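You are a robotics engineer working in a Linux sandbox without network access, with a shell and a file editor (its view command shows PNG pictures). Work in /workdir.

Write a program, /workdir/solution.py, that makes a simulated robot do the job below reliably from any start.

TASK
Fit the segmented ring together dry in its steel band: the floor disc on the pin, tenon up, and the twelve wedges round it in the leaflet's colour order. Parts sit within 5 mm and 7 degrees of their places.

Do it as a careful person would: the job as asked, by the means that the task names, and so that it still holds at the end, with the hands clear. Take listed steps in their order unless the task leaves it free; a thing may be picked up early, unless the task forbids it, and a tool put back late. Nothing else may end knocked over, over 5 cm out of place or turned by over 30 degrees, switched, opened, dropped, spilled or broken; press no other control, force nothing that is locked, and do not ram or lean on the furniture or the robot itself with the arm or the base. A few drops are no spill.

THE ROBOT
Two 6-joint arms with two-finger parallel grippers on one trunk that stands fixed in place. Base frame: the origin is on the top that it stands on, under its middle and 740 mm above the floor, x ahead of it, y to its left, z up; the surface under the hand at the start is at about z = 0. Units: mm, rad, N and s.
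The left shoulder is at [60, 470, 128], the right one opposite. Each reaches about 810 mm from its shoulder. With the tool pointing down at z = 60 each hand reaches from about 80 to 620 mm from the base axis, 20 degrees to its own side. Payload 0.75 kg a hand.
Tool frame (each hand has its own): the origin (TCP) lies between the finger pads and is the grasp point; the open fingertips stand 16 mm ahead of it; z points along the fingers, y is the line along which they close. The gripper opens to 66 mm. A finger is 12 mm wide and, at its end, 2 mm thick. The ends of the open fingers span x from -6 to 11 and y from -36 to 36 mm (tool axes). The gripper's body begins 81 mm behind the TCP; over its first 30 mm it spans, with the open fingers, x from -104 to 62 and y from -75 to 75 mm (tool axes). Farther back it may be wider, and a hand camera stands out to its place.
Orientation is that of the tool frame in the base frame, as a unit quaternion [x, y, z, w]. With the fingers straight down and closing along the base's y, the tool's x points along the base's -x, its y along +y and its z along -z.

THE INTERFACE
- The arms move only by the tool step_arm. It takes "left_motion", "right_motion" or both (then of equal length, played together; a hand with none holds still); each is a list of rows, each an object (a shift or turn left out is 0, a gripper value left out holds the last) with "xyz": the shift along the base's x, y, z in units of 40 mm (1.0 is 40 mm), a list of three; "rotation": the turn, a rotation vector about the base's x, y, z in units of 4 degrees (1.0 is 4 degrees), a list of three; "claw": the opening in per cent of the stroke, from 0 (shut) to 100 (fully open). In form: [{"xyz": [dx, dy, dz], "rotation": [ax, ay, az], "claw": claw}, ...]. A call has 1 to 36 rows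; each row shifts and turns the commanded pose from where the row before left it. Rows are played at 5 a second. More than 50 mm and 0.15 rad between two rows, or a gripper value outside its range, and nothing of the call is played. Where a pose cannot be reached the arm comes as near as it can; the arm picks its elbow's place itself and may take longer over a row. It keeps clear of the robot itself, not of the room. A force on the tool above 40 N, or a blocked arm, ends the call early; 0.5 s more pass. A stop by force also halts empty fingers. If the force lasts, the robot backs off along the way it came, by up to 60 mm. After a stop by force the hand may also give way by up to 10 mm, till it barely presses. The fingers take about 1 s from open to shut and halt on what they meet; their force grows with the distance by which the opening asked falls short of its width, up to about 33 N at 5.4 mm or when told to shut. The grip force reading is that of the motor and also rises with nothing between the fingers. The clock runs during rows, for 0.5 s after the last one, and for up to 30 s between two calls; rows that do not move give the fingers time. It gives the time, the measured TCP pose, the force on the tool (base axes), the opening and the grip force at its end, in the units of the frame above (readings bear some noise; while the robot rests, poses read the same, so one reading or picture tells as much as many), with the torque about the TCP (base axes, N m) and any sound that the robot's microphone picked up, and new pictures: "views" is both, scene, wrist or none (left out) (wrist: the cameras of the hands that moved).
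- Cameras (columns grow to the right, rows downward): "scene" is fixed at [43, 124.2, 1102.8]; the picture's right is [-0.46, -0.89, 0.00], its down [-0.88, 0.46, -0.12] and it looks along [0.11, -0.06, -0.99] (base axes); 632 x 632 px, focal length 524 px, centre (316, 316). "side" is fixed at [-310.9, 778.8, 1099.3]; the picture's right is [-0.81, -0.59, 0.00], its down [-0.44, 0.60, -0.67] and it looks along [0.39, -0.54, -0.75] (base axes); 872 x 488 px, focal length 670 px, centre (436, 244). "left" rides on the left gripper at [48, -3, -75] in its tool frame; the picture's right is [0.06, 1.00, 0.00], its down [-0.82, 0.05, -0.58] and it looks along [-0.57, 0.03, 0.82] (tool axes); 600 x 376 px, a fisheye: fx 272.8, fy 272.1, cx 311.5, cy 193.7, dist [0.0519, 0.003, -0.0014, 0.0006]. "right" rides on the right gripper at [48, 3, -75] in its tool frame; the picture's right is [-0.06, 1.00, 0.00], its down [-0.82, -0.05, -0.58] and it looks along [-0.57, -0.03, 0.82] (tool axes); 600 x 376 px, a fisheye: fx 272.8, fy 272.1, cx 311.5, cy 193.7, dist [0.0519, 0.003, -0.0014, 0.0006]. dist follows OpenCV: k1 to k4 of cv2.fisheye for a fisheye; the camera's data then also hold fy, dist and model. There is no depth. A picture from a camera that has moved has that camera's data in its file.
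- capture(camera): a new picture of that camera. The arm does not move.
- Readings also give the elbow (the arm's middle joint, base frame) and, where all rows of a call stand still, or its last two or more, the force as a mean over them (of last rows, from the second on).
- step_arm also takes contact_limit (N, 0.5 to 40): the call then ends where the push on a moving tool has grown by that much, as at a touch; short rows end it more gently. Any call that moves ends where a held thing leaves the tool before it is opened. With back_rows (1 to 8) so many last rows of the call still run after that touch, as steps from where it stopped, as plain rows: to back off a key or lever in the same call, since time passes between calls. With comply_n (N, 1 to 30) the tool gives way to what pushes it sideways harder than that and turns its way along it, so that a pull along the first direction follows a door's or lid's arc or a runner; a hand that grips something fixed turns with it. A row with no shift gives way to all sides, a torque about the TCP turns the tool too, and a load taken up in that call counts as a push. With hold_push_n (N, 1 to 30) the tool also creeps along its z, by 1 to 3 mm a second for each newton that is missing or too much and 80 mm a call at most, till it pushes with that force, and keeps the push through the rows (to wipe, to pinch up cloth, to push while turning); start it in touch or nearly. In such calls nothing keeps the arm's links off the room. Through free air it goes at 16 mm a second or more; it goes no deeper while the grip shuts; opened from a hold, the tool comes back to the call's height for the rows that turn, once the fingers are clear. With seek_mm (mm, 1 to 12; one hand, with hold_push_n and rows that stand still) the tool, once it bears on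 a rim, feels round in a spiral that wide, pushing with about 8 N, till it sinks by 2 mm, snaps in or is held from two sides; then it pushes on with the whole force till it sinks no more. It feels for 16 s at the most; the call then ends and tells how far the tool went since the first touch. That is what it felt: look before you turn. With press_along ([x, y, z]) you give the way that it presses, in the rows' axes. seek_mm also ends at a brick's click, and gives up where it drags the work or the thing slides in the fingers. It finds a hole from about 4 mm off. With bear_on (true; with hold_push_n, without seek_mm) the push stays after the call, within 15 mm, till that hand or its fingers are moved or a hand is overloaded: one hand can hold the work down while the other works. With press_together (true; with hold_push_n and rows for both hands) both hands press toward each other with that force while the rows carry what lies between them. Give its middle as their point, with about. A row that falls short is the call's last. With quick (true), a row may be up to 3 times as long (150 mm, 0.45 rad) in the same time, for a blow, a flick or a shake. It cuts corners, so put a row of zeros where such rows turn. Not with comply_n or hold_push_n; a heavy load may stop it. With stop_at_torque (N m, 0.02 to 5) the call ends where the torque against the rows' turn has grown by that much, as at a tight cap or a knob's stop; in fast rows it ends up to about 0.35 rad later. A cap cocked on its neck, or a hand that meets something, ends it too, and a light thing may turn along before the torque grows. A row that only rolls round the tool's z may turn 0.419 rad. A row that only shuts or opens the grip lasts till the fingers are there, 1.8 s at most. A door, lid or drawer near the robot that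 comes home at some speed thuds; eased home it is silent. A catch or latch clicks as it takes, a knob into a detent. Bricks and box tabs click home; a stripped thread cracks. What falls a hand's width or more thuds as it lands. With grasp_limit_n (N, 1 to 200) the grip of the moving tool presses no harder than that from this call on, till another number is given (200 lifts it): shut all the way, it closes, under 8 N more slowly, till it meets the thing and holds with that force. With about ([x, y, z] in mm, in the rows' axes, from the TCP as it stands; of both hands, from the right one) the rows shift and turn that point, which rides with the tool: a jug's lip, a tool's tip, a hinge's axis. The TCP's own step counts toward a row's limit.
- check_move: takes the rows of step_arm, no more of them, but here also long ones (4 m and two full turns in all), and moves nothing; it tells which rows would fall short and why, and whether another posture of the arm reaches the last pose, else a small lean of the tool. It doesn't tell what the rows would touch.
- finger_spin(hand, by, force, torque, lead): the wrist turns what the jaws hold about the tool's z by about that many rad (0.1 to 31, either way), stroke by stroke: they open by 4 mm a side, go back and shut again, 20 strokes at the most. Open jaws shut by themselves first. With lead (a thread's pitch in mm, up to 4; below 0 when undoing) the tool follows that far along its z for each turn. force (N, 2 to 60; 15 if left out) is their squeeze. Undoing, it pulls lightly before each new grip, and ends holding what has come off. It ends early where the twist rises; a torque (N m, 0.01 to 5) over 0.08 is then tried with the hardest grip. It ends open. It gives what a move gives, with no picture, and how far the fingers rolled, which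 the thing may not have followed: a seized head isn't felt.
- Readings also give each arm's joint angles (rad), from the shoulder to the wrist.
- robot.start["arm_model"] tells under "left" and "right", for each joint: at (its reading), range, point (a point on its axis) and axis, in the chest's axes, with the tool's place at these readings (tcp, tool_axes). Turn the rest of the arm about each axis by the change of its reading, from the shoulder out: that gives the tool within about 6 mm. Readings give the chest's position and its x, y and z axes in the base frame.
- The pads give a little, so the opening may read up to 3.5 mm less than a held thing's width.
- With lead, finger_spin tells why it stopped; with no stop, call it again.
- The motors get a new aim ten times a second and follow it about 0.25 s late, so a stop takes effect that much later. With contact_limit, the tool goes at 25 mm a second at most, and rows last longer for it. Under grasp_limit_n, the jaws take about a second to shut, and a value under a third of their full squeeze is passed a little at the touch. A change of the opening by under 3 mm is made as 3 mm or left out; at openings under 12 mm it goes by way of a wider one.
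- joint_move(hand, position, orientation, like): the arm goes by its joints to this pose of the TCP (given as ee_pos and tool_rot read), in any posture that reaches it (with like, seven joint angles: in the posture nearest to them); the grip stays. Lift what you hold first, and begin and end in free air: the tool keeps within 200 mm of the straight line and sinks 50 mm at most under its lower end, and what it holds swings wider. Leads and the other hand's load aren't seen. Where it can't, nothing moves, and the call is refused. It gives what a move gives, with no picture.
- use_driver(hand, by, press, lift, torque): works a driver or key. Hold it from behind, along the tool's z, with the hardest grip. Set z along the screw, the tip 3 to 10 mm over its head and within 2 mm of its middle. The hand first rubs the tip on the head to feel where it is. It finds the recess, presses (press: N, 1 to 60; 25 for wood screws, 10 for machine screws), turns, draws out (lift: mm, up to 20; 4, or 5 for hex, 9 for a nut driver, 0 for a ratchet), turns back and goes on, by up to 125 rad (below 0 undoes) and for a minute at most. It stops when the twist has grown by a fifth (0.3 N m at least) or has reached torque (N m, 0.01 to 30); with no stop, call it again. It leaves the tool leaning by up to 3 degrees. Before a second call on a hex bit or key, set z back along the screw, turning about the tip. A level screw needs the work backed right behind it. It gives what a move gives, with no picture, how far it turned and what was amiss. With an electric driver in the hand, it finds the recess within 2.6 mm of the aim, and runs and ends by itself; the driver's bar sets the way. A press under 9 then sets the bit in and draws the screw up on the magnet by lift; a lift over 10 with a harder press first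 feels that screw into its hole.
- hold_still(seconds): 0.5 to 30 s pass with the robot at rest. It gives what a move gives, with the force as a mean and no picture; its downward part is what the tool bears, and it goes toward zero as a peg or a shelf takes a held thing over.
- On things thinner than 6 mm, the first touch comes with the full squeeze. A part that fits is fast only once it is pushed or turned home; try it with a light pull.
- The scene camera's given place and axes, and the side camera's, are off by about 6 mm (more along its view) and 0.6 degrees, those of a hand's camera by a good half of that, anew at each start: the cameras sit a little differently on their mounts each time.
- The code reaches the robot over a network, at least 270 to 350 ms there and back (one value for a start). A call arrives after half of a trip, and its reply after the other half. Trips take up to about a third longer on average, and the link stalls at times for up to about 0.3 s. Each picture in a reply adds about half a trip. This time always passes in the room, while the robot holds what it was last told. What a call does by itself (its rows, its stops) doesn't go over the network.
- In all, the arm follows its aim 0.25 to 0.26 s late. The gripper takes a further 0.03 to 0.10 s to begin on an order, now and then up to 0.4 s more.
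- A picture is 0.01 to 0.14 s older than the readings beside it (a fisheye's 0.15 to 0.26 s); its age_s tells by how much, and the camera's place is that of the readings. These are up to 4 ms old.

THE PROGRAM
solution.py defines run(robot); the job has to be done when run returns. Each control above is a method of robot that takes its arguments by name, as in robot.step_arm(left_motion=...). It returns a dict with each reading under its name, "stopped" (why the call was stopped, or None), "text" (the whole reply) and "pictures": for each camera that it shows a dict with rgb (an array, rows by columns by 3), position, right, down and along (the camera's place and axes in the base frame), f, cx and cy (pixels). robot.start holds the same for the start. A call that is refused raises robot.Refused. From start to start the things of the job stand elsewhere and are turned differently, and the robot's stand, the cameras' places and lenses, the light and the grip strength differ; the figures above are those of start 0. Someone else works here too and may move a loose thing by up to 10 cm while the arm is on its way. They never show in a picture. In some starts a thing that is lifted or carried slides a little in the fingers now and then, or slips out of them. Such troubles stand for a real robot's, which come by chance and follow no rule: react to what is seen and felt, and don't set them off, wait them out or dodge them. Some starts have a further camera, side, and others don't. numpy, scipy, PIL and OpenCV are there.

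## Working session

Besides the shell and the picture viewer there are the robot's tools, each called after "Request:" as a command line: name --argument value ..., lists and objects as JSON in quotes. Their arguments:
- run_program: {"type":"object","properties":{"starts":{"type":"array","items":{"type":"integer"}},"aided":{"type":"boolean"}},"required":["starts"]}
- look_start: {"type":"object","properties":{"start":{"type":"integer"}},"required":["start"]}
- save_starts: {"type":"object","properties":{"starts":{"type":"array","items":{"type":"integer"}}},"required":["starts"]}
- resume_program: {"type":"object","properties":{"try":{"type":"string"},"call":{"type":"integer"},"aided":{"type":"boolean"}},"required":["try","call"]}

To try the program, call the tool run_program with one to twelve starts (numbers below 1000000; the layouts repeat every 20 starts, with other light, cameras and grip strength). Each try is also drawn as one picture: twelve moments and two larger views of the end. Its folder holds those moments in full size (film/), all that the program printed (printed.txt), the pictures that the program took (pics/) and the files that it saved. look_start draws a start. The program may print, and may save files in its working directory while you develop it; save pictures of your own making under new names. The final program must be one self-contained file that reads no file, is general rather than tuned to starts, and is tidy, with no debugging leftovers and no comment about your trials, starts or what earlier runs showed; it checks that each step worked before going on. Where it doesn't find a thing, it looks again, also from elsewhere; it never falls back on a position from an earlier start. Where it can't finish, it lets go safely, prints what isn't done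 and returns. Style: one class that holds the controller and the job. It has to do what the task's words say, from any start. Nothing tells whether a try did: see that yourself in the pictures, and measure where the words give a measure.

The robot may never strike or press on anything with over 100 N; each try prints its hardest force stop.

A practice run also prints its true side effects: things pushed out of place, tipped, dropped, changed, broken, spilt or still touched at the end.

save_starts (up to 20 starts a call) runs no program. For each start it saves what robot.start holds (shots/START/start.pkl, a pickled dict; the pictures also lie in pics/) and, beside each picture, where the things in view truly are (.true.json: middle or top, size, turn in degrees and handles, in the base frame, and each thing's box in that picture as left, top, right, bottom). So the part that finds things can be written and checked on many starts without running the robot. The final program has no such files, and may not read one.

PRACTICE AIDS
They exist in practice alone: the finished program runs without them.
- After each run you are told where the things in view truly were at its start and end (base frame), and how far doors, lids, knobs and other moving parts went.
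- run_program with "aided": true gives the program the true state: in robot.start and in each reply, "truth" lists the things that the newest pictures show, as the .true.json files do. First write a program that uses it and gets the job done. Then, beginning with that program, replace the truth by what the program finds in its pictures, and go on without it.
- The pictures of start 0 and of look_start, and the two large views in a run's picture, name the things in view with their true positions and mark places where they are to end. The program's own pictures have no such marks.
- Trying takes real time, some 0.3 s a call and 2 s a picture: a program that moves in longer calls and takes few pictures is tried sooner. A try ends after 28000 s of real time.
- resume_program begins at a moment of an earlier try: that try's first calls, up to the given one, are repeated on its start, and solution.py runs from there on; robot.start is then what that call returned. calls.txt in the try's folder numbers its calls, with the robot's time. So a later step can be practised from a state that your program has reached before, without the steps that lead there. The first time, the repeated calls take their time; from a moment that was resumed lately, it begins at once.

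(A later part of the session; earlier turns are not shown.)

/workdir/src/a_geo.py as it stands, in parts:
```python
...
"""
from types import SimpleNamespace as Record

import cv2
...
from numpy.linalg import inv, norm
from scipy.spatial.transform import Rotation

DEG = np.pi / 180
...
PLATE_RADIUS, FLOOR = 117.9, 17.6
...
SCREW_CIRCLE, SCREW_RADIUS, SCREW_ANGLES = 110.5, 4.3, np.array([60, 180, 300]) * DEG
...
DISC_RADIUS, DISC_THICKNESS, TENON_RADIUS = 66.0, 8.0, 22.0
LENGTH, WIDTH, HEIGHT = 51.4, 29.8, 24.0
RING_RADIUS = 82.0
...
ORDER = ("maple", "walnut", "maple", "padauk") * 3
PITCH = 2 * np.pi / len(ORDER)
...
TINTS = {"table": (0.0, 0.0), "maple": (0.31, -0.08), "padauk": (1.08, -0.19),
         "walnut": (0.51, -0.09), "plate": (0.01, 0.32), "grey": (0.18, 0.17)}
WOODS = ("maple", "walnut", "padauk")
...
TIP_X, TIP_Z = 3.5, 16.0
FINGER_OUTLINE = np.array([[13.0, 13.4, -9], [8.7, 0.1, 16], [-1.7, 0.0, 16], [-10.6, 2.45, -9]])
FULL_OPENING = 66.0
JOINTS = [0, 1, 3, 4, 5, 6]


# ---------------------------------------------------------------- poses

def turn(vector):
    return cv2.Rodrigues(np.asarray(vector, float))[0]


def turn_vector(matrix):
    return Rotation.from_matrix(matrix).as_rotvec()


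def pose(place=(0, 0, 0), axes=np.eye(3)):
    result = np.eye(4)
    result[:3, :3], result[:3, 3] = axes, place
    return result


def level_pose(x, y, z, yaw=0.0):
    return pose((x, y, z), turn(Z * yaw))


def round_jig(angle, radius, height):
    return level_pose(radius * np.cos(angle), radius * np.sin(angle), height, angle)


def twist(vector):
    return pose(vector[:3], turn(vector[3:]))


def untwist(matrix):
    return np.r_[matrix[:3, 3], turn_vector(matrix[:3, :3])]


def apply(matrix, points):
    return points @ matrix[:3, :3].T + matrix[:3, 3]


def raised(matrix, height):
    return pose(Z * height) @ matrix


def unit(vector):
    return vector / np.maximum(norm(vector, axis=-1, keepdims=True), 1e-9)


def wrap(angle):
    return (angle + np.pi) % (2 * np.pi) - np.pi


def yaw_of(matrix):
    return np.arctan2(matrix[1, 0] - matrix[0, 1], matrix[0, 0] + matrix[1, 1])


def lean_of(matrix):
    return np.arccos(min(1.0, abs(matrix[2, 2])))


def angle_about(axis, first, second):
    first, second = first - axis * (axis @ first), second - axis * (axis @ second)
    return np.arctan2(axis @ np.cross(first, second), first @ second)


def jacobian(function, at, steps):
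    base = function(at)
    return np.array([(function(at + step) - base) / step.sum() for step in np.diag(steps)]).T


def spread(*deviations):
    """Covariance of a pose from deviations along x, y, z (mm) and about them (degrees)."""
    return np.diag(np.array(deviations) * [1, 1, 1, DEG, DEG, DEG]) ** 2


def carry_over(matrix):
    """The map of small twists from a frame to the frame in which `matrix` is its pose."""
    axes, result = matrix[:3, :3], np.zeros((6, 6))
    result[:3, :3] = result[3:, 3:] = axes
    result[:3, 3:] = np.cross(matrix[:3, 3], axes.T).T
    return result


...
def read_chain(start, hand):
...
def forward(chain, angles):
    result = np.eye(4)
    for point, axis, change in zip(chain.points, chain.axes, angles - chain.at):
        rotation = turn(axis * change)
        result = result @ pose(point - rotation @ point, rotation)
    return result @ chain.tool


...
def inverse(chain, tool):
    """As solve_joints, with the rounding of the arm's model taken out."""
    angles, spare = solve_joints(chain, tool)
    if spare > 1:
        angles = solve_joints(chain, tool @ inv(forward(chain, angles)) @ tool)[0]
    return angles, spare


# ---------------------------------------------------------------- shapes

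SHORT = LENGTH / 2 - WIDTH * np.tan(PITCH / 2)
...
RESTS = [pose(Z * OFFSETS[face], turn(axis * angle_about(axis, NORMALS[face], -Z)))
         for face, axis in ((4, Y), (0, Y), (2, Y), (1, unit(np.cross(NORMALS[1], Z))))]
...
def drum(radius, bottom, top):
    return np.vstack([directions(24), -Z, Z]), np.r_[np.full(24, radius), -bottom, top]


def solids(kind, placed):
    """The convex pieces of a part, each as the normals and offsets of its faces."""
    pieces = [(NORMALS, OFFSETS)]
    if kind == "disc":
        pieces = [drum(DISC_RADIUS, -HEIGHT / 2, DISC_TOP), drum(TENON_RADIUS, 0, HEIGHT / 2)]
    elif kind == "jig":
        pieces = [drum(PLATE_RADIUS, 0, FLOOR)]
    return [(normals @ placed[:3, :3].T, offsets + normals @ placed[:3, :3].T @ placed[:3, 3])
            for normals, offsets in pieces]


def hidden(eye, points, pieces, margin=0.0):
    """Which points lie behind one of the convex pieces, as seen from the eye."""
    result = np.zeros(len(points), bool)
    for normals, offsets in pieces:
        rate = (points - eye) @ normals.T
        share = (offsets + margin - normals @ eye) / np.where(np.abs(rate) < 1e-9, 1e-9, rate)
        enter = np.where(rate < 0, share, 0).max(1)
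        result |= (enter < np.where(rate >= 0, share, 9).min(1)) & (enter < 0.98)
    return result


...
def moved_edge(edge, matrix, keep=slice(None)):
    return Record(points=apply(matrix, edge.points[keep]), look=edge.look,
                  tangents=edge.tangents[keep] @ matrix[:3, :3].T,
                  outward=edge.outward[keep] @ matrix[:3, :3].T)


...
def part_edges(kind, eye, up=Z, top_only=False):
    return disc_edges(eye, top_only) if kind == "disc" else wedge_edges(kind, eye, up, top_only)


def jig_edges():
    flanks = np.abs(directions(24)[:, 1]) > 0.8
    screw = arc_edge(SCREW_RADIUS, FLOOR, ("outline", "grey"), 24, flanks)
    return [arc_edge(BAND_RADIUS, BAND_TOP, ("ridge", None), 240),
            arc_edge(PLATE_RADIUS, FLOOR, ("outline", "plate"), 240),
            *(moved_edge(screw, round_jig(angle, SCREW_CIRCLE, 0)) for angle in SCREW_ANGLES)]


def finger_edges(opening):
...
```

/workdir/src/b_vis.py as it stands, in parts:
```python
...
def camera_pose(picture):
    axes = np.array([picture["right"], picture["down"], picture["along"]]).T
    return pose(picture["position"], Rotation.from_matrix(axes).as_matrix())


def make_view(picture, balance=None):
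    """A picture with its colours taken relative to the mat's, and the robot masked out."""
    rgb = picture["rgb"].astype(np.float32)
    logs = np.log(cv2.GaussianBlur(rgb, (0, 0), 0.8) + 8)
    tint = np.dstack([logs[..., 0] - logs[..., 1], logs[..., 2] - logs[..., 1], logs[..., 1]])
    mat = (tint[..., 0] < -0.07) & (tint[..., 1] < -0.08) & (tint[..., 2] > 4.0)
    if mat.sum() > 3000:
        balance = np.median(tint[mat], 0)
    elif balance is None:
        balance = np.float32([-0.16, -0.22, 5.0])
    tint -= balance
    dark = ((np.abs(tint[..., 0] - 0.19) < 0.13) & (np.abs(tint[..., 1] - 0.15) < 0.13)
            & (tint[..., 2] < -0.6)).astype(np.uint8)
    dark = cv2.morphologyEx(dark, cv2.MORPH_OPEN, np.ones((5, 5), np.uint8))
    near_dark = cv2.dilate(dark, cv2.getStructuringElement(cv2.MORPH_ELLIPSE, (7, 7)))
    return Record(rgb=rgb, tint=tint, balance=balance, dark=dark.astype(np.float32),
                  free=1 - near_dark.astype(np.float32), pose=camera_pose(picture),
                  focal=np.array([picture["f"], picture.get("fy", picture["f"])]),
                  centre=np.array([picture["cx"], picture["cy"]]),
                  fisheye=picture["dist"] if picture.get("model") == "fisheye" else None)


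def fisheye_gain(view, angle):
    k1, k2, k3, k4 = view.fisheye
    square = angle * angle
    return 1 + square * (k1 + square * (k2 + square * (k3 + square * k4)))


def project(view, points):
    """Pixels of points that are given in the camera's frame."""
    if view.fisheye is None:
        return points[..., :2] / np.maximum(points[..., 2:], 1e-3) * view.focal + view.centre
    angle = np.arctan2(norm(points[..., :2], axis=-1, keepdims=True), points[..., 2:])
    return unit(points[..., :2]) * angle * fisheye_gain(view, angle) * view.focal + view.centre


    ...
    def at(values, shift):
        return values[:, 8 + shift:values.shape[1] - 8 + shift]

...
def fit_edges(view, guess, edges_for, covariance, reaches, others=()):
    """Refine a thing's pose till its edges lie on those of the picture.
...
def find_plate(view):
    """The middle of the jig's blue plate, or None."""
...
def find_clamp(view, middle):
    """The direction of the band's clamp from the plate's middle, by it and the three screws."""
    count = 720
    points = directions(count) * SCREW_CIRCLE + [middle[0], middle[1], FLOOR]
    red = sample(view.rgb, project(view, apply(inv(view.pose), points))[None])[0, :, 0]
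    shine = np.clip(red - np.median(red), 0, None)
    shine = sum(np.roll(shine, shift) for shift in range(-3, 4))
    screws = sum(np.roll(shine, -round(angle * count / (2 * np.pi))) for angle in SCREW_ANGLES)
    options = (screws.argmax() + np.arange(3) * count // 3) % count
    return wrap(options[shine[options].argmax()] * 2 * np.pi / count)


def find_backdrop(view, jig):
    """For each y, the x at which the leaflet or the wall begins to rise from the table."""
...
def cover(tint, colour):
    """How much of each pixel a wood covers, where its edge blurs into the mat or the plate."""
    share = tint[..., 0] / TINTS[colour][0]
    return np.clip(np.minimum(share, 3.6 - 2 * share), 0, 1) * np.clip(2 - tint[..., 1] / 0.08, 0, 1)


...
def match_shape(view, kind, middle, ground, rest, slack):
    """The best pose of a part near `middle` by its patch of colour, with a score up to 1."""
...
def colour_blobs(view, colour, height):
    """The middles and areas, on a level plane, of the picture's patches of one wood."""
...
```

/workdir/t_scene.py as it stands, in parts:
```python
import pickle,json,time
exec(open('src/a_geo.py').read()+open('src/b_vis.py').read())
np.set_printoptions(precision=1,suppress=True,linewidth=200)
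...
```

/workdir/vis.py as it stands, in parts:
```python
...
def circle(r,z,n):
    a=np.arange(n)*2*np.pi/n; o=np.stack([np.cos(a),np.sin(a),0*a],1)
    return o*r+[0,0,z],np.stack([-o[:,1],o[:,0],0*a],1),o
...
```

```bash
cd /workdir && python3 - <<'EOF'
a=open('src/a_geo.py').read()
a=a.replace('''from types import SimpleNamespace as Record
''','''from collections import Counter
from itertools import product
from types import SimpleNamespace as Record
''')
a=a.replace('''from scipy.spatial.transform import Rotation
''','''from scipy.optimize import linear_sum_assignment
from scipy.spatial.transform import Rotation
''')
a=a.replace('''FULL_OPENING = 66.0
JOINTS = [0, 1, 3, 4, 5, 6]
''','''FULL_OPENING = 66.0
# The gripper's body as balls (x, y, z, radius): rail, motor, wrist, camera and rear stalk.
BODY = np.array([[0, -45, -88, 40], [0, 45, -88, 40], [0, 0, -140, 45], [0, 0, -200, 55],
                 [52, 0, -85, 20], [-55, 0, -130, 30], [-95, 0, -125, 40],
                 [0, -40, -45, 25], [0, 40, -45, 25]], float)
JOINTS = [0, 1, 3, 4, 5, 6]
DOWN = np.diag([-1.0, 1, -1, 1])
# The leaflet leans back; the scene camera's pole stands on the base's origin.
LEAFLET_LEAN, POLE_RADIUS, POLE_FOOT_RADIUS = 25 * DEG, 25.0, 55.0
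# Fingertips and carried parts travel at this height.
TRAVEL_HEIGHT = 62.0
TILTS = np.array([0, 8, -8, 16, -16, 24, -24, 32, -32]) * DEG
''')
a=a.replace('''def carry_over(matrix):
    """The map of small twists from a frame to the frame in which `matrix` is its pose."""
    axes, result = matrix[:3, :3], np.zeros((6, 6))
    result[:3, :3] = result[3:, 3:] = axes
    result[:3, 3:] = np.cross(matrix[:3, 3], axes.T).T
    return result
''','''def carried(covariance, matrix):
    """A pose's covariance, taken from a frame to the frame in which `matrix` is its pose."""
    axes, carry = matrix[:3, :3], np.zeros((6, 6))
    carry[:3, :3] = carry[3:, 3:] = axes
    carry[:3, 3:] = np.cross(matrix[:3, 3], axes.T).T
    return carry @ covariance @ carry.T


def level_spread(placed, across, height, lean, yaw):
    """Covariance in a thing's own frame, from deviations along and about level axes."""
    return carried(spread(across, across, height, lean, lean, yaw), pose(axes=placed[:3, :3].T))


def gap_between(first, second):
    """The distance and the angle between two poses."""
    change = untwist(inv(first) @ second)
    return norm(change[:3]), norm(change[3:])
''')
a=a.replace('''# ---------------------------------------------------------------- shapes
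''','''def joint_lag(chain, tool):
    """How far the soft joints give way under the arm's weight, and half their dead band."""
    reach = norm(tool[:2, 3] - chain.points[1, :2])
    return (np.array([0, -0.055 * reach, -0.042 * reach, 0, 0, 0]) / 1000,
            np.array([2.0, 2 + 0.025 * reach, 4.5, 2.3, 2.9, 2.5]) / 1000)


def rows_between(first, second):
    """The rows of step_arm that lead from one commanded pose to another."""
    shift, rotation = second[:3, 3] - first[:3, 3], turn_vector(second[:3, :3] @ first[:3, :3].T)
    count = int(max(norm(shift) / 49, norm(rotation) / 0.147)) + 1
    return [{"xyz": (shift / 40 / count).tolist(),
             "rotation": (rotation / (4 * DEG) / count).tolist()} for _ in range(count)]


# ---------------------------------------------------------------- shapes
''')
a=a.replace('''        pieces = [drum(PLATE_RADIUS, 0, FLOOR)]
''','''        pieces = [drum(PLATE_RADIUS, 0, FLOOR)]
''')
a=a.replace('''def hidden(eye''','''def clearance(points, pieces):
    """How far each point is, at least, from the nearest of the convex pieces."""
    return np.min([(points @ normals.T - offsets).max(1) for normals, offsets in pieces], 0)


def hidden(eye''')
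a+='''

def finger_points(opening):
    """Points on the lowest 20 mm of the two fingers, in the tool's frame."""
    return np.array([[TIP_X + x * (5.5 + 0.3 * up), side * (opening / 2 + back * (2 + 0.5 * up)),
                      TIP_Z - up]
                     for side, x, back, up in product((1, -1), (1, -1), (0, 1), (0, 6, 12, 20))])


def grasp_pose(flip, tilt):
    """The tool in a part's frame: it closes along x and leans by `tilt` about that line."""
    return (level_pose(0, 0, HEIGHT / 2 - 6, flip * np.pi / 2) @ DOWN @ pose(axes=turn(Y * tilt))
            @ pose((1 - TIP_X, 0, 5 - TIP_Z)))
'''
open('src/a_geo.py','w').write(a)

b=open('src/b_vis.py').read()
b=b.replace('''def make_view(picture, balance=None):''','''def make_view(picture, balance=None, balls=()):''')
b=b[:b.index('    dark = ((np.abs')]+'''    glare = (np.clip((rgb[..., 0] - 215) / 20, 0, 1) * np.clip((0.13 - tint[..., 1]) / 0.05, 0, 1)
             * (tint[..., 0] < TINTS["maple"][0]))[..., None]
    tint[..., :2] += glare * (np.float32(TINTS["maple"]) - tint[..., :2])
    view = Record(rgb=rgb, tint=tint, balance=balance, pose=camera_pose(picture),
                  focal=np.array([picture["f"], picture.get("fy", picture["f"])]),
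                  centre=np.array([picture["cx"], picture["cy"]]),
                  fisheye=picture["dist"] if picture.get("model") == "fisheye" else None)
    dark = ((np.abs(tint[..., 0] - 0.19) < 0.13) & (np.abs(tint[..., 1] - 0.15) < 0.13)
            & (tint[..., 2] < -0.6)).astype(np.uint8)
    dark = cv2.morphologyEx(dark, cv2.MORPH_OPEN, np.ones((5, 5), np.uint8))
    for ball in balls:
        middle = apply(inv(view.pose), ball[:3])
        if middle[2] > 2 * ball[3]:
            cv2.circle(dark, project(view, middle).astype(int).tolist(),
                       int(ball[3] * view.focal[0] / middle[2]), 1, -1)
    near_dark = cv2.dilate(dark, cv2.getStructuringElement(cv2.MORPH_ELLIPSE, (7, 7)))
    view.dark, view.free = dark.astype(np.float32), 1 - near_dark.astype(np.float32)
    return view


'''+b[b.index('def fisheye_gain'):]
b=b.replace('''    share = tint[..., 0] / TINTS[colour][0]
    return np.clip(np.minimum(share, 3.6 - 2 * share), 0, 1) * np.clip(2 - tint[..., 1] / 0.08, 0, 1)''','''    share = tint[..., 0] / (0.9 * TINTS[colour][0])
    not_blue = np.clip(2 - tint[..., 1] / 0.08, 0, 1)
    return np.clip(np.minimum(share, 3.9 - 2 * share), 0, 1) * not_blue''')
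b=b.replace('''    screws = sum(np.roll(shine, -round(angle * count / (2 * np.pi))) for angle in SCREW_ANGLES)
    options = (screws.argmax() + np.arange(3) * count // 3) % count
    return wrap(options[shine[options].argmax()] * 2 * np.pi / count)''','''    screws = [np.roll(shine, -round(angle * count / (2 * np.pi))) for angle in SCREW_ANGLES]
    options = (np.sort(screws, 0)[:2].sum(0).argmax() + np.arange(3) * count // 3) % count
    return wrap(options[shine[options].argmax()] * 2 * np.pi / count)''')
open('src/b_vis.py','w').write(b)
EOF
cat > src/c_job.py <<'EOF'

# ---------------------------------------------------------------- the job

def slot_pose(slot):
    """Where a part belongs, in the jig's frame; the slot is "disc" or a wedge's number."""
    if slot == "disc":
        return level_pose(0, 0, FLOOR + HEIGHT / 2)
    return round_jig(slot * PITCH, RING_RADIUS, FLOOR + HEIGHT / 2)


def kind_for(slot):
    return "disc" if slot == "disc" else ORDER[slot]


def like_poses(kind, placed):
    """The poses, upper side up, in which a part looks as it does at `placed`."""
    if kind == "disc":
        return [placed @ level_pose(0, 0, 0, yaw) for yaw in np.arange(12) * PITCH]
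    return [placed if placed[2, 2] > 0 else placed @ np.diag([1.0, -1, -1, 1])]


def grip_width(kind):
    return 2 * TENON_RADIUS if kind == "disc" else WIDTH


SLOTS = ["disc", *range(len(ORDER))]


class RingFitter:
    """Drives both arms and fits the ring together. A step that fails raises RuntimeError."""

    def __init__(self, robot):
        self.robot, self.reply = robot, robot.start
        self.arms = [self.new_arm(hand) for hand in ("left", "right")]
        self.jig = self.backdrop = None
        self.loose = []
        self.ring = {}
        self.setbacks = Counter()

    def new_arm(self, hand):
        """An arm's state. Its 18 errors are those of its base, its joints and its camera."""
        arm = Record(hand=hand, chain=read_chain(self.reply, hand), side=np.zeros(6),
                     errors=np.zeros(18), balance=None, held=None, grip=None, view=None)
        deviations = np.r_[20, 20, 5, np.full(3, 0.7 * DEG), np.full(6, 2 * DEG),
                           4, 4, 6, np.full(3, 0.4 * DEG)]
        arm.doubt = np.diag(deviations ** 2)
        arm.aim = self.read_pose(arm)
        arm.bias = -joint_lag(arm.chain, arm.aim)[0]
        arm.mount = inv(arm.aim) @ camera_pose(self.reply["pictures"][hand])
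        arm.angles = inverse(arm.chain, arm.aim)[0]
        return arm

    # ------------------------------------------------------------ where an arm is and can go

    def read_pose(self, arm):
        return pose(self.reply[f"{arm.hand}_ee_pos"],
                    Rotation.from_quat(self.reply[f"{arm.hand}_tool_rot"]).as_matrix())

    def opening(self, arm):
        return self.reply[f"{arm.hand}_opening"]

    @staticmethod
    def tool(arm, errors=None):
        errors = arm.errors if errors is None else errors
        return twist(errors[:6]) @ forward(arm.chain, arm.angles + errors[6:12])

    def camera(self, arm, errors):
        return self.tool(arm, errors) @ arm.mount @ twist(errors[12:])

    @staticmethod
    def joints_for(arm, tool):
        """The joint readings at which the tool truly has that pose, and the reach left over."""
        angles, spare = inverse(arm.chain, inv(twist(arm.errors[:6])) @ tool)
        angles = angles - arm.errors[6:12]
        bend = angle_about(arm.chain.axes[2], *np.diff(arm.chain.points[[1, 2, 4]], axis=0))
        read_spare = 606 * (1 - np.cos((bend + angles[2] - arm.chain.at[2]) / 2))
        return angles, min(spare, read_spare)

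    def room(self, arm, tool):
        """The least gap between the gripper's body and the leaflet, the wall or the pole."""
        (x, y, z), radii = apply(tool, BODY[:, :3]).T, BODY[:, 3]
        gaps = [np.hypot(x - arm.errors[0], y - arm.errors[1])
                - np.where(z - radii < 70, POLE_FOOT_RADIUS, POLE_RADIUS)]
        if self.backdrop is not None:
            gaps.append(self.backdrop.wall - x)
            ahead = ((self.backdrop.front - x[:, None]) * np.cos(LEAFLET_LEAN)
                     + z[:, None] * np.sin(LEAFLET_LEAN))
            gaps.append(np.hypot(np.maximum(ahead, 0), self.backdrop.across - y[:, None]).min(1))
        return (np.min(gaps, 0) - radii).min()

    def strain(self, arm, tool):
        """How near a pose is to the limits of reach, joints and room: 1 at a limit."""
        angles, spare = self.joints_for(arm, tool)
        if spare < 1:
            return np.inf
        slack = np.minimum(angles - arm.chain.limits[:, 0], arm.chain.limits[:, 1] - angles).min()
        from_shoulder = norm(apply(tool, arm.chain.wrist)[:2] - arm.chain.points[1, :2])
        margins = np.array([spare / 7, slack / 0.05, self.room(arm, tool) / 8,
                            (from_shoulder - 90) / 20])
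        return 1 / margins.min() if margins.min() > 0 else np.inf

    # ------------------------------------------------------------ moving

    def path(self, arm, start, goal, stride):
        """Poses along a straight line, eased at both ends; the turn keeps to the joints' range."""
        first, last = (self.joints_for(arm, tool)[0] + arm.errors[6:12] for tool in (start, goal))
        distance = norm(goal[:3, 3] - start[:3, 3])
        swept = max(gap_between(start, goal)[1], abs((last - first) @ [-1, 0, 0, 0, 0, 1]))
        count = int(max(distance / stride, swept / 0.125)) + 2
        steps = np.minimum(np.minimum(np.arange(count), np.arange(count)[::-1]) + 1, 2)
        base = twist(arm.errors[:6])[:3, :3]
        poses = [pose(start[:3, 3] + share * (goal[:3, 3] - start[:3, 3]),
                      base @ forward(arm.chain, first + share * (last - first))[:3, :3])
                 for share in np.cumsum(steps)[:-1] / steps.sum()]
        return poses + [goal]

    def play(self, arm, poses, opening=None, look=False, touching=False):
        """Lead the tool through these poses, aiming past each by what the joints lag."""
        rows, angles, aim, side = [], arm.angles, arm.aim, arm.side
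        for tool in poses:
            wanted = self.joints_for(arm, tool)[0]
            moves = np.abs(wanted - angles) > 5e-4
            side = np.where(moves, np.sign(wanted - angles), side)
            angles = np.where(moves, wanted, angles)
            sag, band = joint_lag(arm.chain, tool)
            last_aim, aim = aim, forward(arm.chain, wanted + arm.bias + sag + side * band)
            rows += rows_between(last_aim, aim)
        rows += [{} for _ in range(2 if look or not rows else 0)]
        if opening is not None:
            rows[0]["claw"] = 100 * opening / FULL_OPENING
            rows += [{} for _ in range(5 - len(rows))]
        motion = f"{arm.hand}_motion"
        if poses and gap_between(arm.aim, aim)[0] > 40:
            verdict = self.robot.check_move(**{motion: rows[:36]})["text"]
            if "every row is in reach" not in verdict:
                raise RuntimeError(f"the {arm.hand} arm cannot go there: {verdict}")
        for first in range(0, len(rows), 36):
            views = "wrist" if look and first + 36 >= len(rows) else "none"
            self.reply = self.robot.step_arm(**{motion: rows[first:first + 36]}, views=views)
            trouble = self.reply["stopped"] or ("out of reach" in self.reply["text"] and "no reach")
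            if trouble:
                break
        for each in self.arms:
            each.angles = inverse(each.chain, self.read_pose(each))[0]
        sag, band = joint_lag(arm.chain, self.read_pose(arm))
        arm.aim, arm.side = aim, side
        if trouble:
            arm.aim, arm.side = forward(arm.chain, arm.angles + arm.bias + sag), np.zeros(6)
            raise RuntimeError(f"the {arm.hand} arm stopped: {trouble}")
        if poses and not touching:
            arm.bias = inverse(arm.chain, aim)[0] - arm.angles - sag - side * band
        if look:
            arm.view = make_view(self.reply["pictures"][arm.hand], arm.balance)
            arm.balance, arm.view.pose = arm.view.balance, self.camera(arm, arm.errors)

    def glide(self, arm, goal, stride=15, **options):
        self.play(arm, self.path(arm, self.tool(arm), goal, stride), **options)

    def settle(self, arm, goal, tolerance):
        for _ in range(4):
            distance, angle = gap_between(self.tool(arm), goal)
            if distance + 30 * angle < tolerance:
                break
            self.glide(arm, goal)

    def underside(self, arm, tool):
        """The height of the fingertips, or of the held part's underside."""
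        if arm.held is None:
            return apply(tool, finger_points(FULL_OPENING))[:, 2].min()
        return (tool @ arm.grip)[2, 3] - HEIGHT / 2

    def lifted(self, arm, tool):
        return raised(tool, max(0, TRAVEL_HEIGHT - self.underside(arm, tool)))

    def routes(self, arm, start, goal):
        """The straight way to a goal, then ways by a stop in the open."""
        yield self.path(arm, start, goal, 38)
        first, last = (self.joints_for(arm, tool)[0] for tool in (start, goal))
        middle, own = (start[:3, 3] + goal[:3, 3]) / 2, np.sign(arm.chain.points[1, 1])
        stops = [np.array([x, y, middle[2] + up]) for x, y, up in product(
            (170, 250, 330, 410), (middle[1], 60 * own, 180 * own, 300 * own), (0, 70))]
        stops.sort(key=lambda stop: norm(stop - start[:3, 3]) + norm(stop - goal[:3, 3]))
        for stop, share in product(stops, (0.5, 0.1, 0.9)):
            via = pose(stop, forward(arm.chain, first + share * (last - first))[:3, :3])
            if self.strain(arm, via) < 1:
                yield self.path(arm, start, via, 38) + self.path(arm, via, goal, 38)

    def travel(self, arm, goal, **options):
        """Rise to the height of travel and go to the goal by a way that is clear."""
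        if self.underside(arm, self.tool(arm)) < TRAVEL_HEIGHT - 6:
            self.glide(arm, self.lifted(arm, self.tool(arm)))
        start = self.tool(arm)
        limit = 1.1 * max(1, self.strain(arm, start), self.strain(arm, goal))
        for poses in self.routes(arm, start, goal):
            if all(self.strain(arm, tool) <= limit for tool in poses):
                return self.play(arm, poses, **options)
        raise RuntimeError(f"no clear way for the {arm.hand} arm")

    def park(self, arm):
        """Take an arm aside, out of the other arm's way and of the fixed cameras' sight."""
        place = arm.chain.points[1] + [230, 0, 90]
        tool = self.tool(arm)
        if norm(tool[:3, 3] - place) > 60:
            yaw = np.clip(wrap(yaw_of(tool @ DOWN)), -2, 2)
            self.travel(arm, level_pose(*place, yaw) @ DOWN)

    def call_on(self, arm):
        for other in self.arms:
            if other is not arm:
                self.park(other)

    # ------------------------------------------------------------ seeing

    def arm_balls(self):
        """Balls (x, y, z, radius) that enclose the two arms."""
        balls = []
        for arm in self.arms:
            tool, shoulder = self.read_pose(arm), arm.chain.points[1]
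            joints = [shoulder, self.reply[f"{arm.hand}_elbow"], apply(tool, arm.chain.wrist)]
            for first, second in zip(joints, joints[1:]):
                balls += [np.r_[point, 70] for point in np.linspace(first, second, 8)]
            balls += list(np.c_[apply(tool, BODY[:, :3]), BODY[:, 3] + 15])
        return balls

    def fixed_view(self, camera):
        """A picture of a fixed camera, its pose corrected by the jig if that is known."""
        view = make_view(self.robot.capture(camera=camera)["pictures"][camera],
                         balls=self.arm_balls())
        middle = find_plate(view)
        view.jig = None
        if middle is not None:
            guess = level_pose(*middle, 0)
            doubt = carried(spread(6, 6, 12, 0.6, 0.6, 0.6), inv(guess) @ view.pose)
            fit = fit_edges(view, guess, lambda eye: jig_edges()[:2], doubt, (5, 3, 2))
            view.jig = level_pose(*(fit.pose if self.jig is None else self.jig)[:2, 3], 0)
            view.pose = raised(pose(view.jig[:3, 3] - fit.pose[:3, 3]), 0) @ view.pose
        return view

    def views_of_table(self):
        """Pictures of the table: from the fixed cameras first, then from the hands."""
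        for arm in self.arms:
            self.park(arm)
        for camera in ("scene", "side"):
            if camera in self.robot.start["pictures"]:
                yield self.fixed_view(camera)
        for arm in self.arms:
            own = np.sign(arm.chain.points[1, 1])
            for x, y in ((400, 380), (330, 170), (170, 50), (130, 250)):
                goal = level_pose(x, own * y, 210, -own * 0.6) @ DOWN
                if self.strain(arm, goal) < 1:
                    self.call_on(arm)
                    self.travel(arm, goal, look=True, opening=FULL_OPENING)
                    yield arm.view

    def find_jig(self):
        for view in self.views_of_table():
            middle = getattr(view, "jig", None)
            middle = find_plate(view) if middle is None else middle[:2, 3]
            if middle is not None:
                self.jig = level_pose(*middle, 0, find_clamp(view, middle))
                self.backdrop = find_backdrop(view, self.jig)
                return
        raise RuntimeError("the jig is not in sight")

    def in_work_area(self, middle):
        front = np.interp(middle[1], self.backdrop.across, self.backdrop.front)
        return -40 < middle[0] < front - 10 and abs(middle[1]) < 580

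    def spot_parts(self, view):
        """The loose parts in a picture, by their colour and outline."""
        placed = [(self.jig @ part.pose)[:2, 3] for part in self.ring.values()]
        for colour in WOODS:
            for middle, area in colour_blobs(view, colour, HEIGHT / 2):
                kind = "disc" if colour == "walnut" and area > 6000 else colour
                if (area > 22000 or not self.in_work_area(middle)
                        or any(norm(middle - place) < 35 for place in placed)):
                    continue
                match = match_shape(view, kind, middle, self.grounds(middle)[0], 0, 15)
                if match.score > 0.4 and match.bare > 0.3 and match.seen > 0.5:
                    yield Record(kind=kind, pose=match.pose, score=match.score, seen=False)

    def wanted(self):
        return Counter(kind_for(slot) for slot in SLOTS if slot not in self.ring)

    def survey(self, kind):
        """List the loose parts anew, from ever more places till one of this kind is found."""
        self.loose = []
        for view in self.views_of_table():
            for part in sorted(self.spot_parts(view), key=lambda part: -part.score):
                place = part.pose[:2, 3]
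                if all(norm(place - known.pose[:2, 3]) > 35 for known in self.loose):
                    self.loose.append(part)
            self.debug("survey", [(p.kind[0], *p.pose[:2, 3].round(), round(p.score, 2)) for p in self.loose])  #D
            if any(part.kind == kind and part.score > 0.65 for part in self.loose):
                return

    def grounds(self, middle):
        """The heights at which a part can rest about there, the likeliest first."""
        radius = norm(middle[:2] - self.jig[:2, 3])
        if radius > PLATE_RADIUS + 5:
            return [0.0]
        heights = [FLOOR, FLOOR + DISC_THICKNESS, FLOOR + HEIGHT]
        return heights if "disc" in self.ring else heights[:1]

    def apparent_doubt(self, arm, guess, camera):
        """How a thing at `guess` seems to shift with the arm's errors, and its covariance."""
        now = camera(arm.errors)
        slopes = jacobian(lambda errors: untwist(inv(guess) @ now @ inv(camera(errors)) @ guess),
                          arm.errors, np.full(18, 1e-4))
        return slopes, slopes @ arm.doubt @ slopes.T

    def fit_known(self, arm, guess, edges_for, reaches, camera, noise, others=(), learn=True):
        """Fit the edges of a thing whose pose is known, and learn the arm's errors from it."""
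        view = Record(**{**vars(arm.view), "pose": camera(arm.errors)})
        slopes, prior = self.apparent_doubt(arm, guess, camera)
        prior += carried(noise, inv(guess) @ view.pose)
        fit = fit_edges(view, guess, edges_for, prior, reaches, others)
        fit.good = fit.count > 25 and fit.share > 0.5
        if fit.good and learn:
            gain = arm.doubt @ slopes.T @ inv(prior)
            arm.errors = arm.errors + gain @ fit.change
            arm.doubt = arm.doubt - gain @ (prior - fit.covariance) @ gain.T
            arm.view.pose = self.camera(arm, arm.errors)
            fit.pose = arm.view.pose @ inv(view.pose) @ fit.pose
        return fit

    def placed_solids(self, without=None):
        return [piece for slot, part in self.ring.items() if slot != without
                for piece in solids(part.kind, self.jig @ part.pose)]

    def ring_edges(self, eye):
        edges = jig_edges()
        for part in self.ring.values():
            local = inv(part.pose)
            edges += [moved_edge(edge, part.pose)
                      for edge in part_edges(part.kind, apply(local, eye), top_only=True)]
        return edges

    def sight_jig(self, arm, others=(), learn=False, reaches=(8, 4, 2.5)):
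        """The jig's pose as the hand's camera sees it, by the band and the parts in it."""
        others = [*others, *self.placed_solids()]
        for tried in (reaches, (25, 14, 8, 4, 2.5)):
            fit = self.fit_known(arm, self.jig, self.ring_edges, tried,
                                 lambda errors: self.camera(arm, errors),
                                 spread(0.7, 0.7, 0.7, 0.25, 0.25, 0.25), others, learn)
            self.debug(" jig", fit.count, round(fit.share, 2), fit.change * [1, 1, 1, 57, 57, 57])  #D
            if fit.good:
                return fit.pose
        raise RuntimeError("the jig does not show in the hand's picture")

    def refine(self, arm, kind, guess, doubt, reaches, others=()):
        up = guess[2, :3]
        return fit_edges(arm.view, guess, lambda eye: part_edges(kind, eye, up), doubt, reaches,
                         others)

    def locate(self, arm, kind, middle):
        """The fit of a part of this kind whose patch of colour is about there, or None."""
        fits = []
        rests = [0] if kind == "disc" else range(len(RESTS))
        for rest, ground in product(rests, self.grounds(middle)):
            match = match_shape(arm.view, kind, middle, ground, rest, 15)
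            if match.score > 0.3:
                doubt = level_spread(match.pose, 5, 3, 1, 0.01 if kind == "disc" else 8)
                fits.append(self.refine(arm, kind, match.pose, doubt, (10, 6, 3, 2),
                                        self.placed_solids()))
                self.debug(" locate", kind, rest, ground, round(match.score, 2), fits[-1].count, round(fits[-1].share, 2), fits[-1].pose[:3, 3])  #D
                if fits[-1].share > 0.8 and fits[-1].count > 30:
                    break
        fits = [fit for fit in fits if fit.count > 25 and fit.share > 0.55]
        return max(fits, key=lambda fit: fit.share, default=None)

    def look_for(self, arm, part):
        """Find a loose part again in the hand's picture, where it was or nearby."""
        place = part.pose[:2, 3]
        taken = [other.pose[:2, 3] for other in self.loose if other is not part]
        taken += [(self.jig @ other.pose)[:2, 3] for other in self.ring.values()]
        disc = part.kind == "disc"
        blobs = colour_blobs(arm.view, "walnut" if disc else part.kind, part.pose[2, 3])
        middles = [middle for middle, area in blobs
                   if (area > 4000) == disc and norm(middle - place) < 160
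                   and self.in_work_area(middle) and all(norm(middle - t) > 25 for t in taken)]
        for middle in [*sorted(middles, key=lambda middle: norm(middle - place)), place]:
            fit = self.locate(arm, part.kind, middle)
            if fit is not None:
                part.pose, part.seen, part.score = fit.pose, True, 1.0
                return True
        return False

    def sight_held(self, arm):
        """Measure how the held part sits in the fingers; it may have slid."""
        kind, tool = arm.held.kind, self.tool(arm)
        if not -5 < self.opening(arm) - grip_width(kind) < 2:
            raise RuntimeError(f"the {kind} part is not in the fingers")
        for scale, reaches in ((1, (6, 3, 2)), (4, (30, 18, 10, 5, 2.5))):
            slide = spread(2 * scale, 0.5, 2 * scale, 0.7, 2 * scale, 0.7)
            doubt = carried(slide, pose(axes=arm.grip[:3, :3].T))
            fit = self.refine(arm, kind, tool @ arm.grip, doubt, reaches)
            self.debug(" held", fit.count, round(fit.share, 2), fit.change * [1, 1, 1, 57, 57, 57])  #D
            if fit.count > 20 and fit.share > 0.65:
                arm.grip = inv(tool) @ fit.pose
                return
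        raise RuntimeError(f"cannot make out the {kind} part in the fingers")

    # ------------------------------------------------------------ calibrating

    def calibrate(self, arm):
        """Learn an arm's errors from pictures of its fingers and of the jig."""
        self.call_on(arm)
        for opening, reaches in ((FULL_OPENING, (30, 20, 12, 8, 5, 3)), (25, (12, 6, 3))):
            self.play(arm, [], opening=opening, look=True)
            fit = self.fit_known(arm, np.eye(4), lambda eye: finger_edges(self.opening(arm)), reaches,
                                 lambda errors: arm.mount @ twist(errors[12:]),
                                 spread(0.2, 0.2, 0.2, 0.05, 0.05, 0.05))
            self.debug("fingers", fit.count, round(fit.share, 2), arm.errors[12:15])  #D
        toward = arm.chain.points[1, :2] - self.jig[:2, 3]
        known = 0
        for yaw, tilt, height in ((0, 0, 150), (1.2, 10, 100), (2.4, -10, 120), (0.6, -20, 90),
                                  (-1.2, 15, 110), (-2.4, 0, 90), (-0.5, 0, 100)):
            for distance in range(0, 200, 20):
                place = self.jig[:2, 3] + distance * unit(toward)
                goal = (level_pose(*place, height, np.arctan2(*-toward[::-1]) + yaw) @ DOWN
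                        @ pose(axes=turn(Y * tilt * DEG)) @ pose(-25 * X))
                if self.strain(arm, goal) < 0.4:
                    self.travel(arm, goal, opening=FULL_OPENING, look=True)
                    known += self.learn_from_jig(arm, first=not known)
                    break
        self.debug("errors", arm.errors[:3], arm.errors[3:12] / DEG, arm.errors[12:15])  #D
        if known < 3:
            raise RuntimeError(f"the {arm.hand} hand cannot make out the jig")

    def learn_from_jig(self, arm, first):
        middle = find_plate(arm.view) if first else None
        if middle is not None:
            arm.errors[:2] += self.jig[:2, 3] - middle
        try:
            self.sight_jig(arm, learn=True, reaches=(40, 25, 12, 6, 3, 2.5))
        except RuntimeError:
            return False
        return True

    # ------------------------------------------------------------ choosing a grasp

    def obstacles(self, part):
        """The solids on the table other than this part."""
        return [*solids("jig", self.jig), *self.placed_solids(),
                *(piece for other in self.loose if other is not part
                  for piece in solids(other.kind, other.pose))]

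    def opening_for(self, part, tool):
        """The widest useful opening with which the fingers clear everything else, or None."""
        pieces = self.obstacles(part)
        for spare in (16, 11, 7):
            opening = grip_width(part.kind) + spare
            if clearance(apply(tool, finger_points(opening)), pieces).min() > spare / 5:
                return opening
        return None

    @staticmethod
    def hover_over(tool):
        """The pose, back along the fingers, from which the camera sees what lies at `tool`."""
        return tool @ pose(-Z * (TRAVEL_HEIGHT + 16 + 4 - tool[2, 3]) / -tool[2, 2])

    def grasp_cost(self, arm, kind, placed, grasp, picking, limit=0.85):
        """The cost of holding a part at `placed` with this grasp, and the tool's pose for it."""
        best = np.inf, None
        for like in like_poses(kind, placed):
            tool = like @ grasp
            poses = [raised(tool, TRAVEL_HEIGHT + HEIGHT / 2 - like[2, 3]), tool]
            worst = 0
            for each in poses + [self.hover_over(tool)] * picking:
                worst = max(worst, self.strain(arm, each))
                if worst > limit:
                    break
            if worst <= limit and worst < best[0]:
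                best = worst, tool
        return best

    def options(self, kind, placed, name, picking):
        """For each (arm, flip, tilt) that can hold a part there: the cost and the tool's pose."""
        result = {}
        for index, flip, tilt in product(range(2), (1,) if kind == "disc" else (1, -1), TILTS):
            cost, tool = self.grasp_cost(self.arms[index], kind, placed, grasp_pose(flip, tilt),
                                         picking)
            if tool is not None:
                key = index, flip, tilt
                result[key] = cost + abs(tilt) + self.setbacks[name, key], tool
        return result

    def pick_options(self, part):
        if lean_of(part.pose) > 35 * DEG:
            return {}
        return {key: option for key, option in self.options(part.kind, part.pose, id(part), True).items()
                if not part.seen or self.opening_for(part, option[1])}

    def choose(self, slot):
        """The plan for the next slot: which part, by which arm and grasp, to which pose."""
        kind = kind_for(slot)
        parts = sorted((part for part in self.loose if part.kind == kind),
                       key=lambda part: -part.score)
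        slots = [each for each in SLOTS if each not in self.ring and kind_for(each) == kind]
        picks = [self.pick_options(part) for part in parts]
        places = [self.options(kind, self.jig @ slot_pose(each), each, False) for each in slots]
        usable = [index for index in range(len(parts)) if picks[index]][:len(slots)]
        if not usable:
            return None

        def direct(pick, place):
            return min(((pick[key][0] + place[key][0], key) for key in pick if key in place),
                       default=(8.0, None))

        costs = np.array([[direct(picks[index], place)[0] for index in usable] for place in places])
        costs[0] -= 100
        index = usable[linear_sum_assignment(costs)[1][0]]
        part, key = parts[index], direct(picks[index], places[0])[1]
        if key is None:
            return self.plan_relay(part, picks[index], places[0])
        return Record(part=part, key=key, arm=self.arms[key[0]], grasp=grasp_pose(*key[1:]),
                      pick=picks[index][key][1], place=places[0][key][1], slot=slot)

    def free_spots(self, part):
        """Bare places on the table for a part, those that both arms reach best first."""
        need = 14 + (DISC_RADIUS if part.kind == "disc" else LENGTH * 0.6)
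        points = np.array([[x, y, 5.0] for x, y in product(range(60, 480, 20), range(-300, 301, 20))])
        gaps = np.minimum(clearance(points, self.obstacles(part)),
                          norm(points[:, :2], axis=1) - POLE_FOOT_RADIUS - 30)
        front = np.interp(points[:, 1], self.backdrop.across, self.backdrop.front)
        gaps = np.minimum(gaps, front - 30 - points[:, 0])
        stretch = np.max([norm(points[:, :2] - arm.chain.points[1, :2], axis=1)
                          for arm in self.arms], 0)
        order = np.argsort(np.maximum(stretch, 540) - np.minimum(gaps, need + 25))
        return points[order][gaps[order] > need]

    def plan_relay(self, part, picks, places):
        """A plan to set a part down where a grasp that suits its slot can take it up."""
        firsts, seconds = (sorted(options, key=lambda key: options[key][0])[:6]
                           for options in (picks, places))
        yaws = [0] if part.kind == "disc" else np.arange(12) * PITCH
        plans = []
        for spot in self.free_spots(part)[:90:3]:
            for yaw in yaws:
                placed = level_pose(spot[0], spot[1], HEIGHT / 2, yaw)
                onward = min((places[key][0] + self.grasp_cost(
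                    self.arms[key[0]], part.kind, placed, grasp_pose(*key[1:]), True, 0.6)[0]
                    for key in seconds), default=np.inf)
                for key in firsts if onward < np.inf else ():
                    arm, grasp = self.arms[key[0]], grasp_pose(*key[1:])
                    cost, tool = self.grasp_cost(arm, part.kind, placed, grasp, False)
                    if tool is not None:
                        plans.append(Record(part=part, key=key, arm=arm, grasp=grasp, slot=None,
                                            pick=picks[key][1], place=tool,
                                            cost=cost + picks[key][0] + onward))
            if len(plans) > 20:
                break
        return min(plans, key=lambda plan: plan.cost, default=None)

    # ------------------------------------------------------------ picking and placing

    def aim_at(self, plan):
        """The tool's pose for the planned grasp, now that the part has been seen anew."""
        poses = [like @ plan.grasp for like in like_poses(plan.part.kind, plan.part.pose)]
        tool = min(poses, key=lambda tool: gap_between(tool, plan.pick)[1])
        if plan.part.kind == "disc":
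            like = tool @ inv(plan.grasp)
            tool = like @ level_pose(0, 0, 0, yaw_of(inv(like) @ plan.pick @ inv(plan.grasp))) @ plan.grasp
        return tool

    def pick(self, plan):
        """Grasp and lift the part. False if it lies otherwise than planned for."""
        arm, part = plan.arm, plan.part
        self.call_on(arm)
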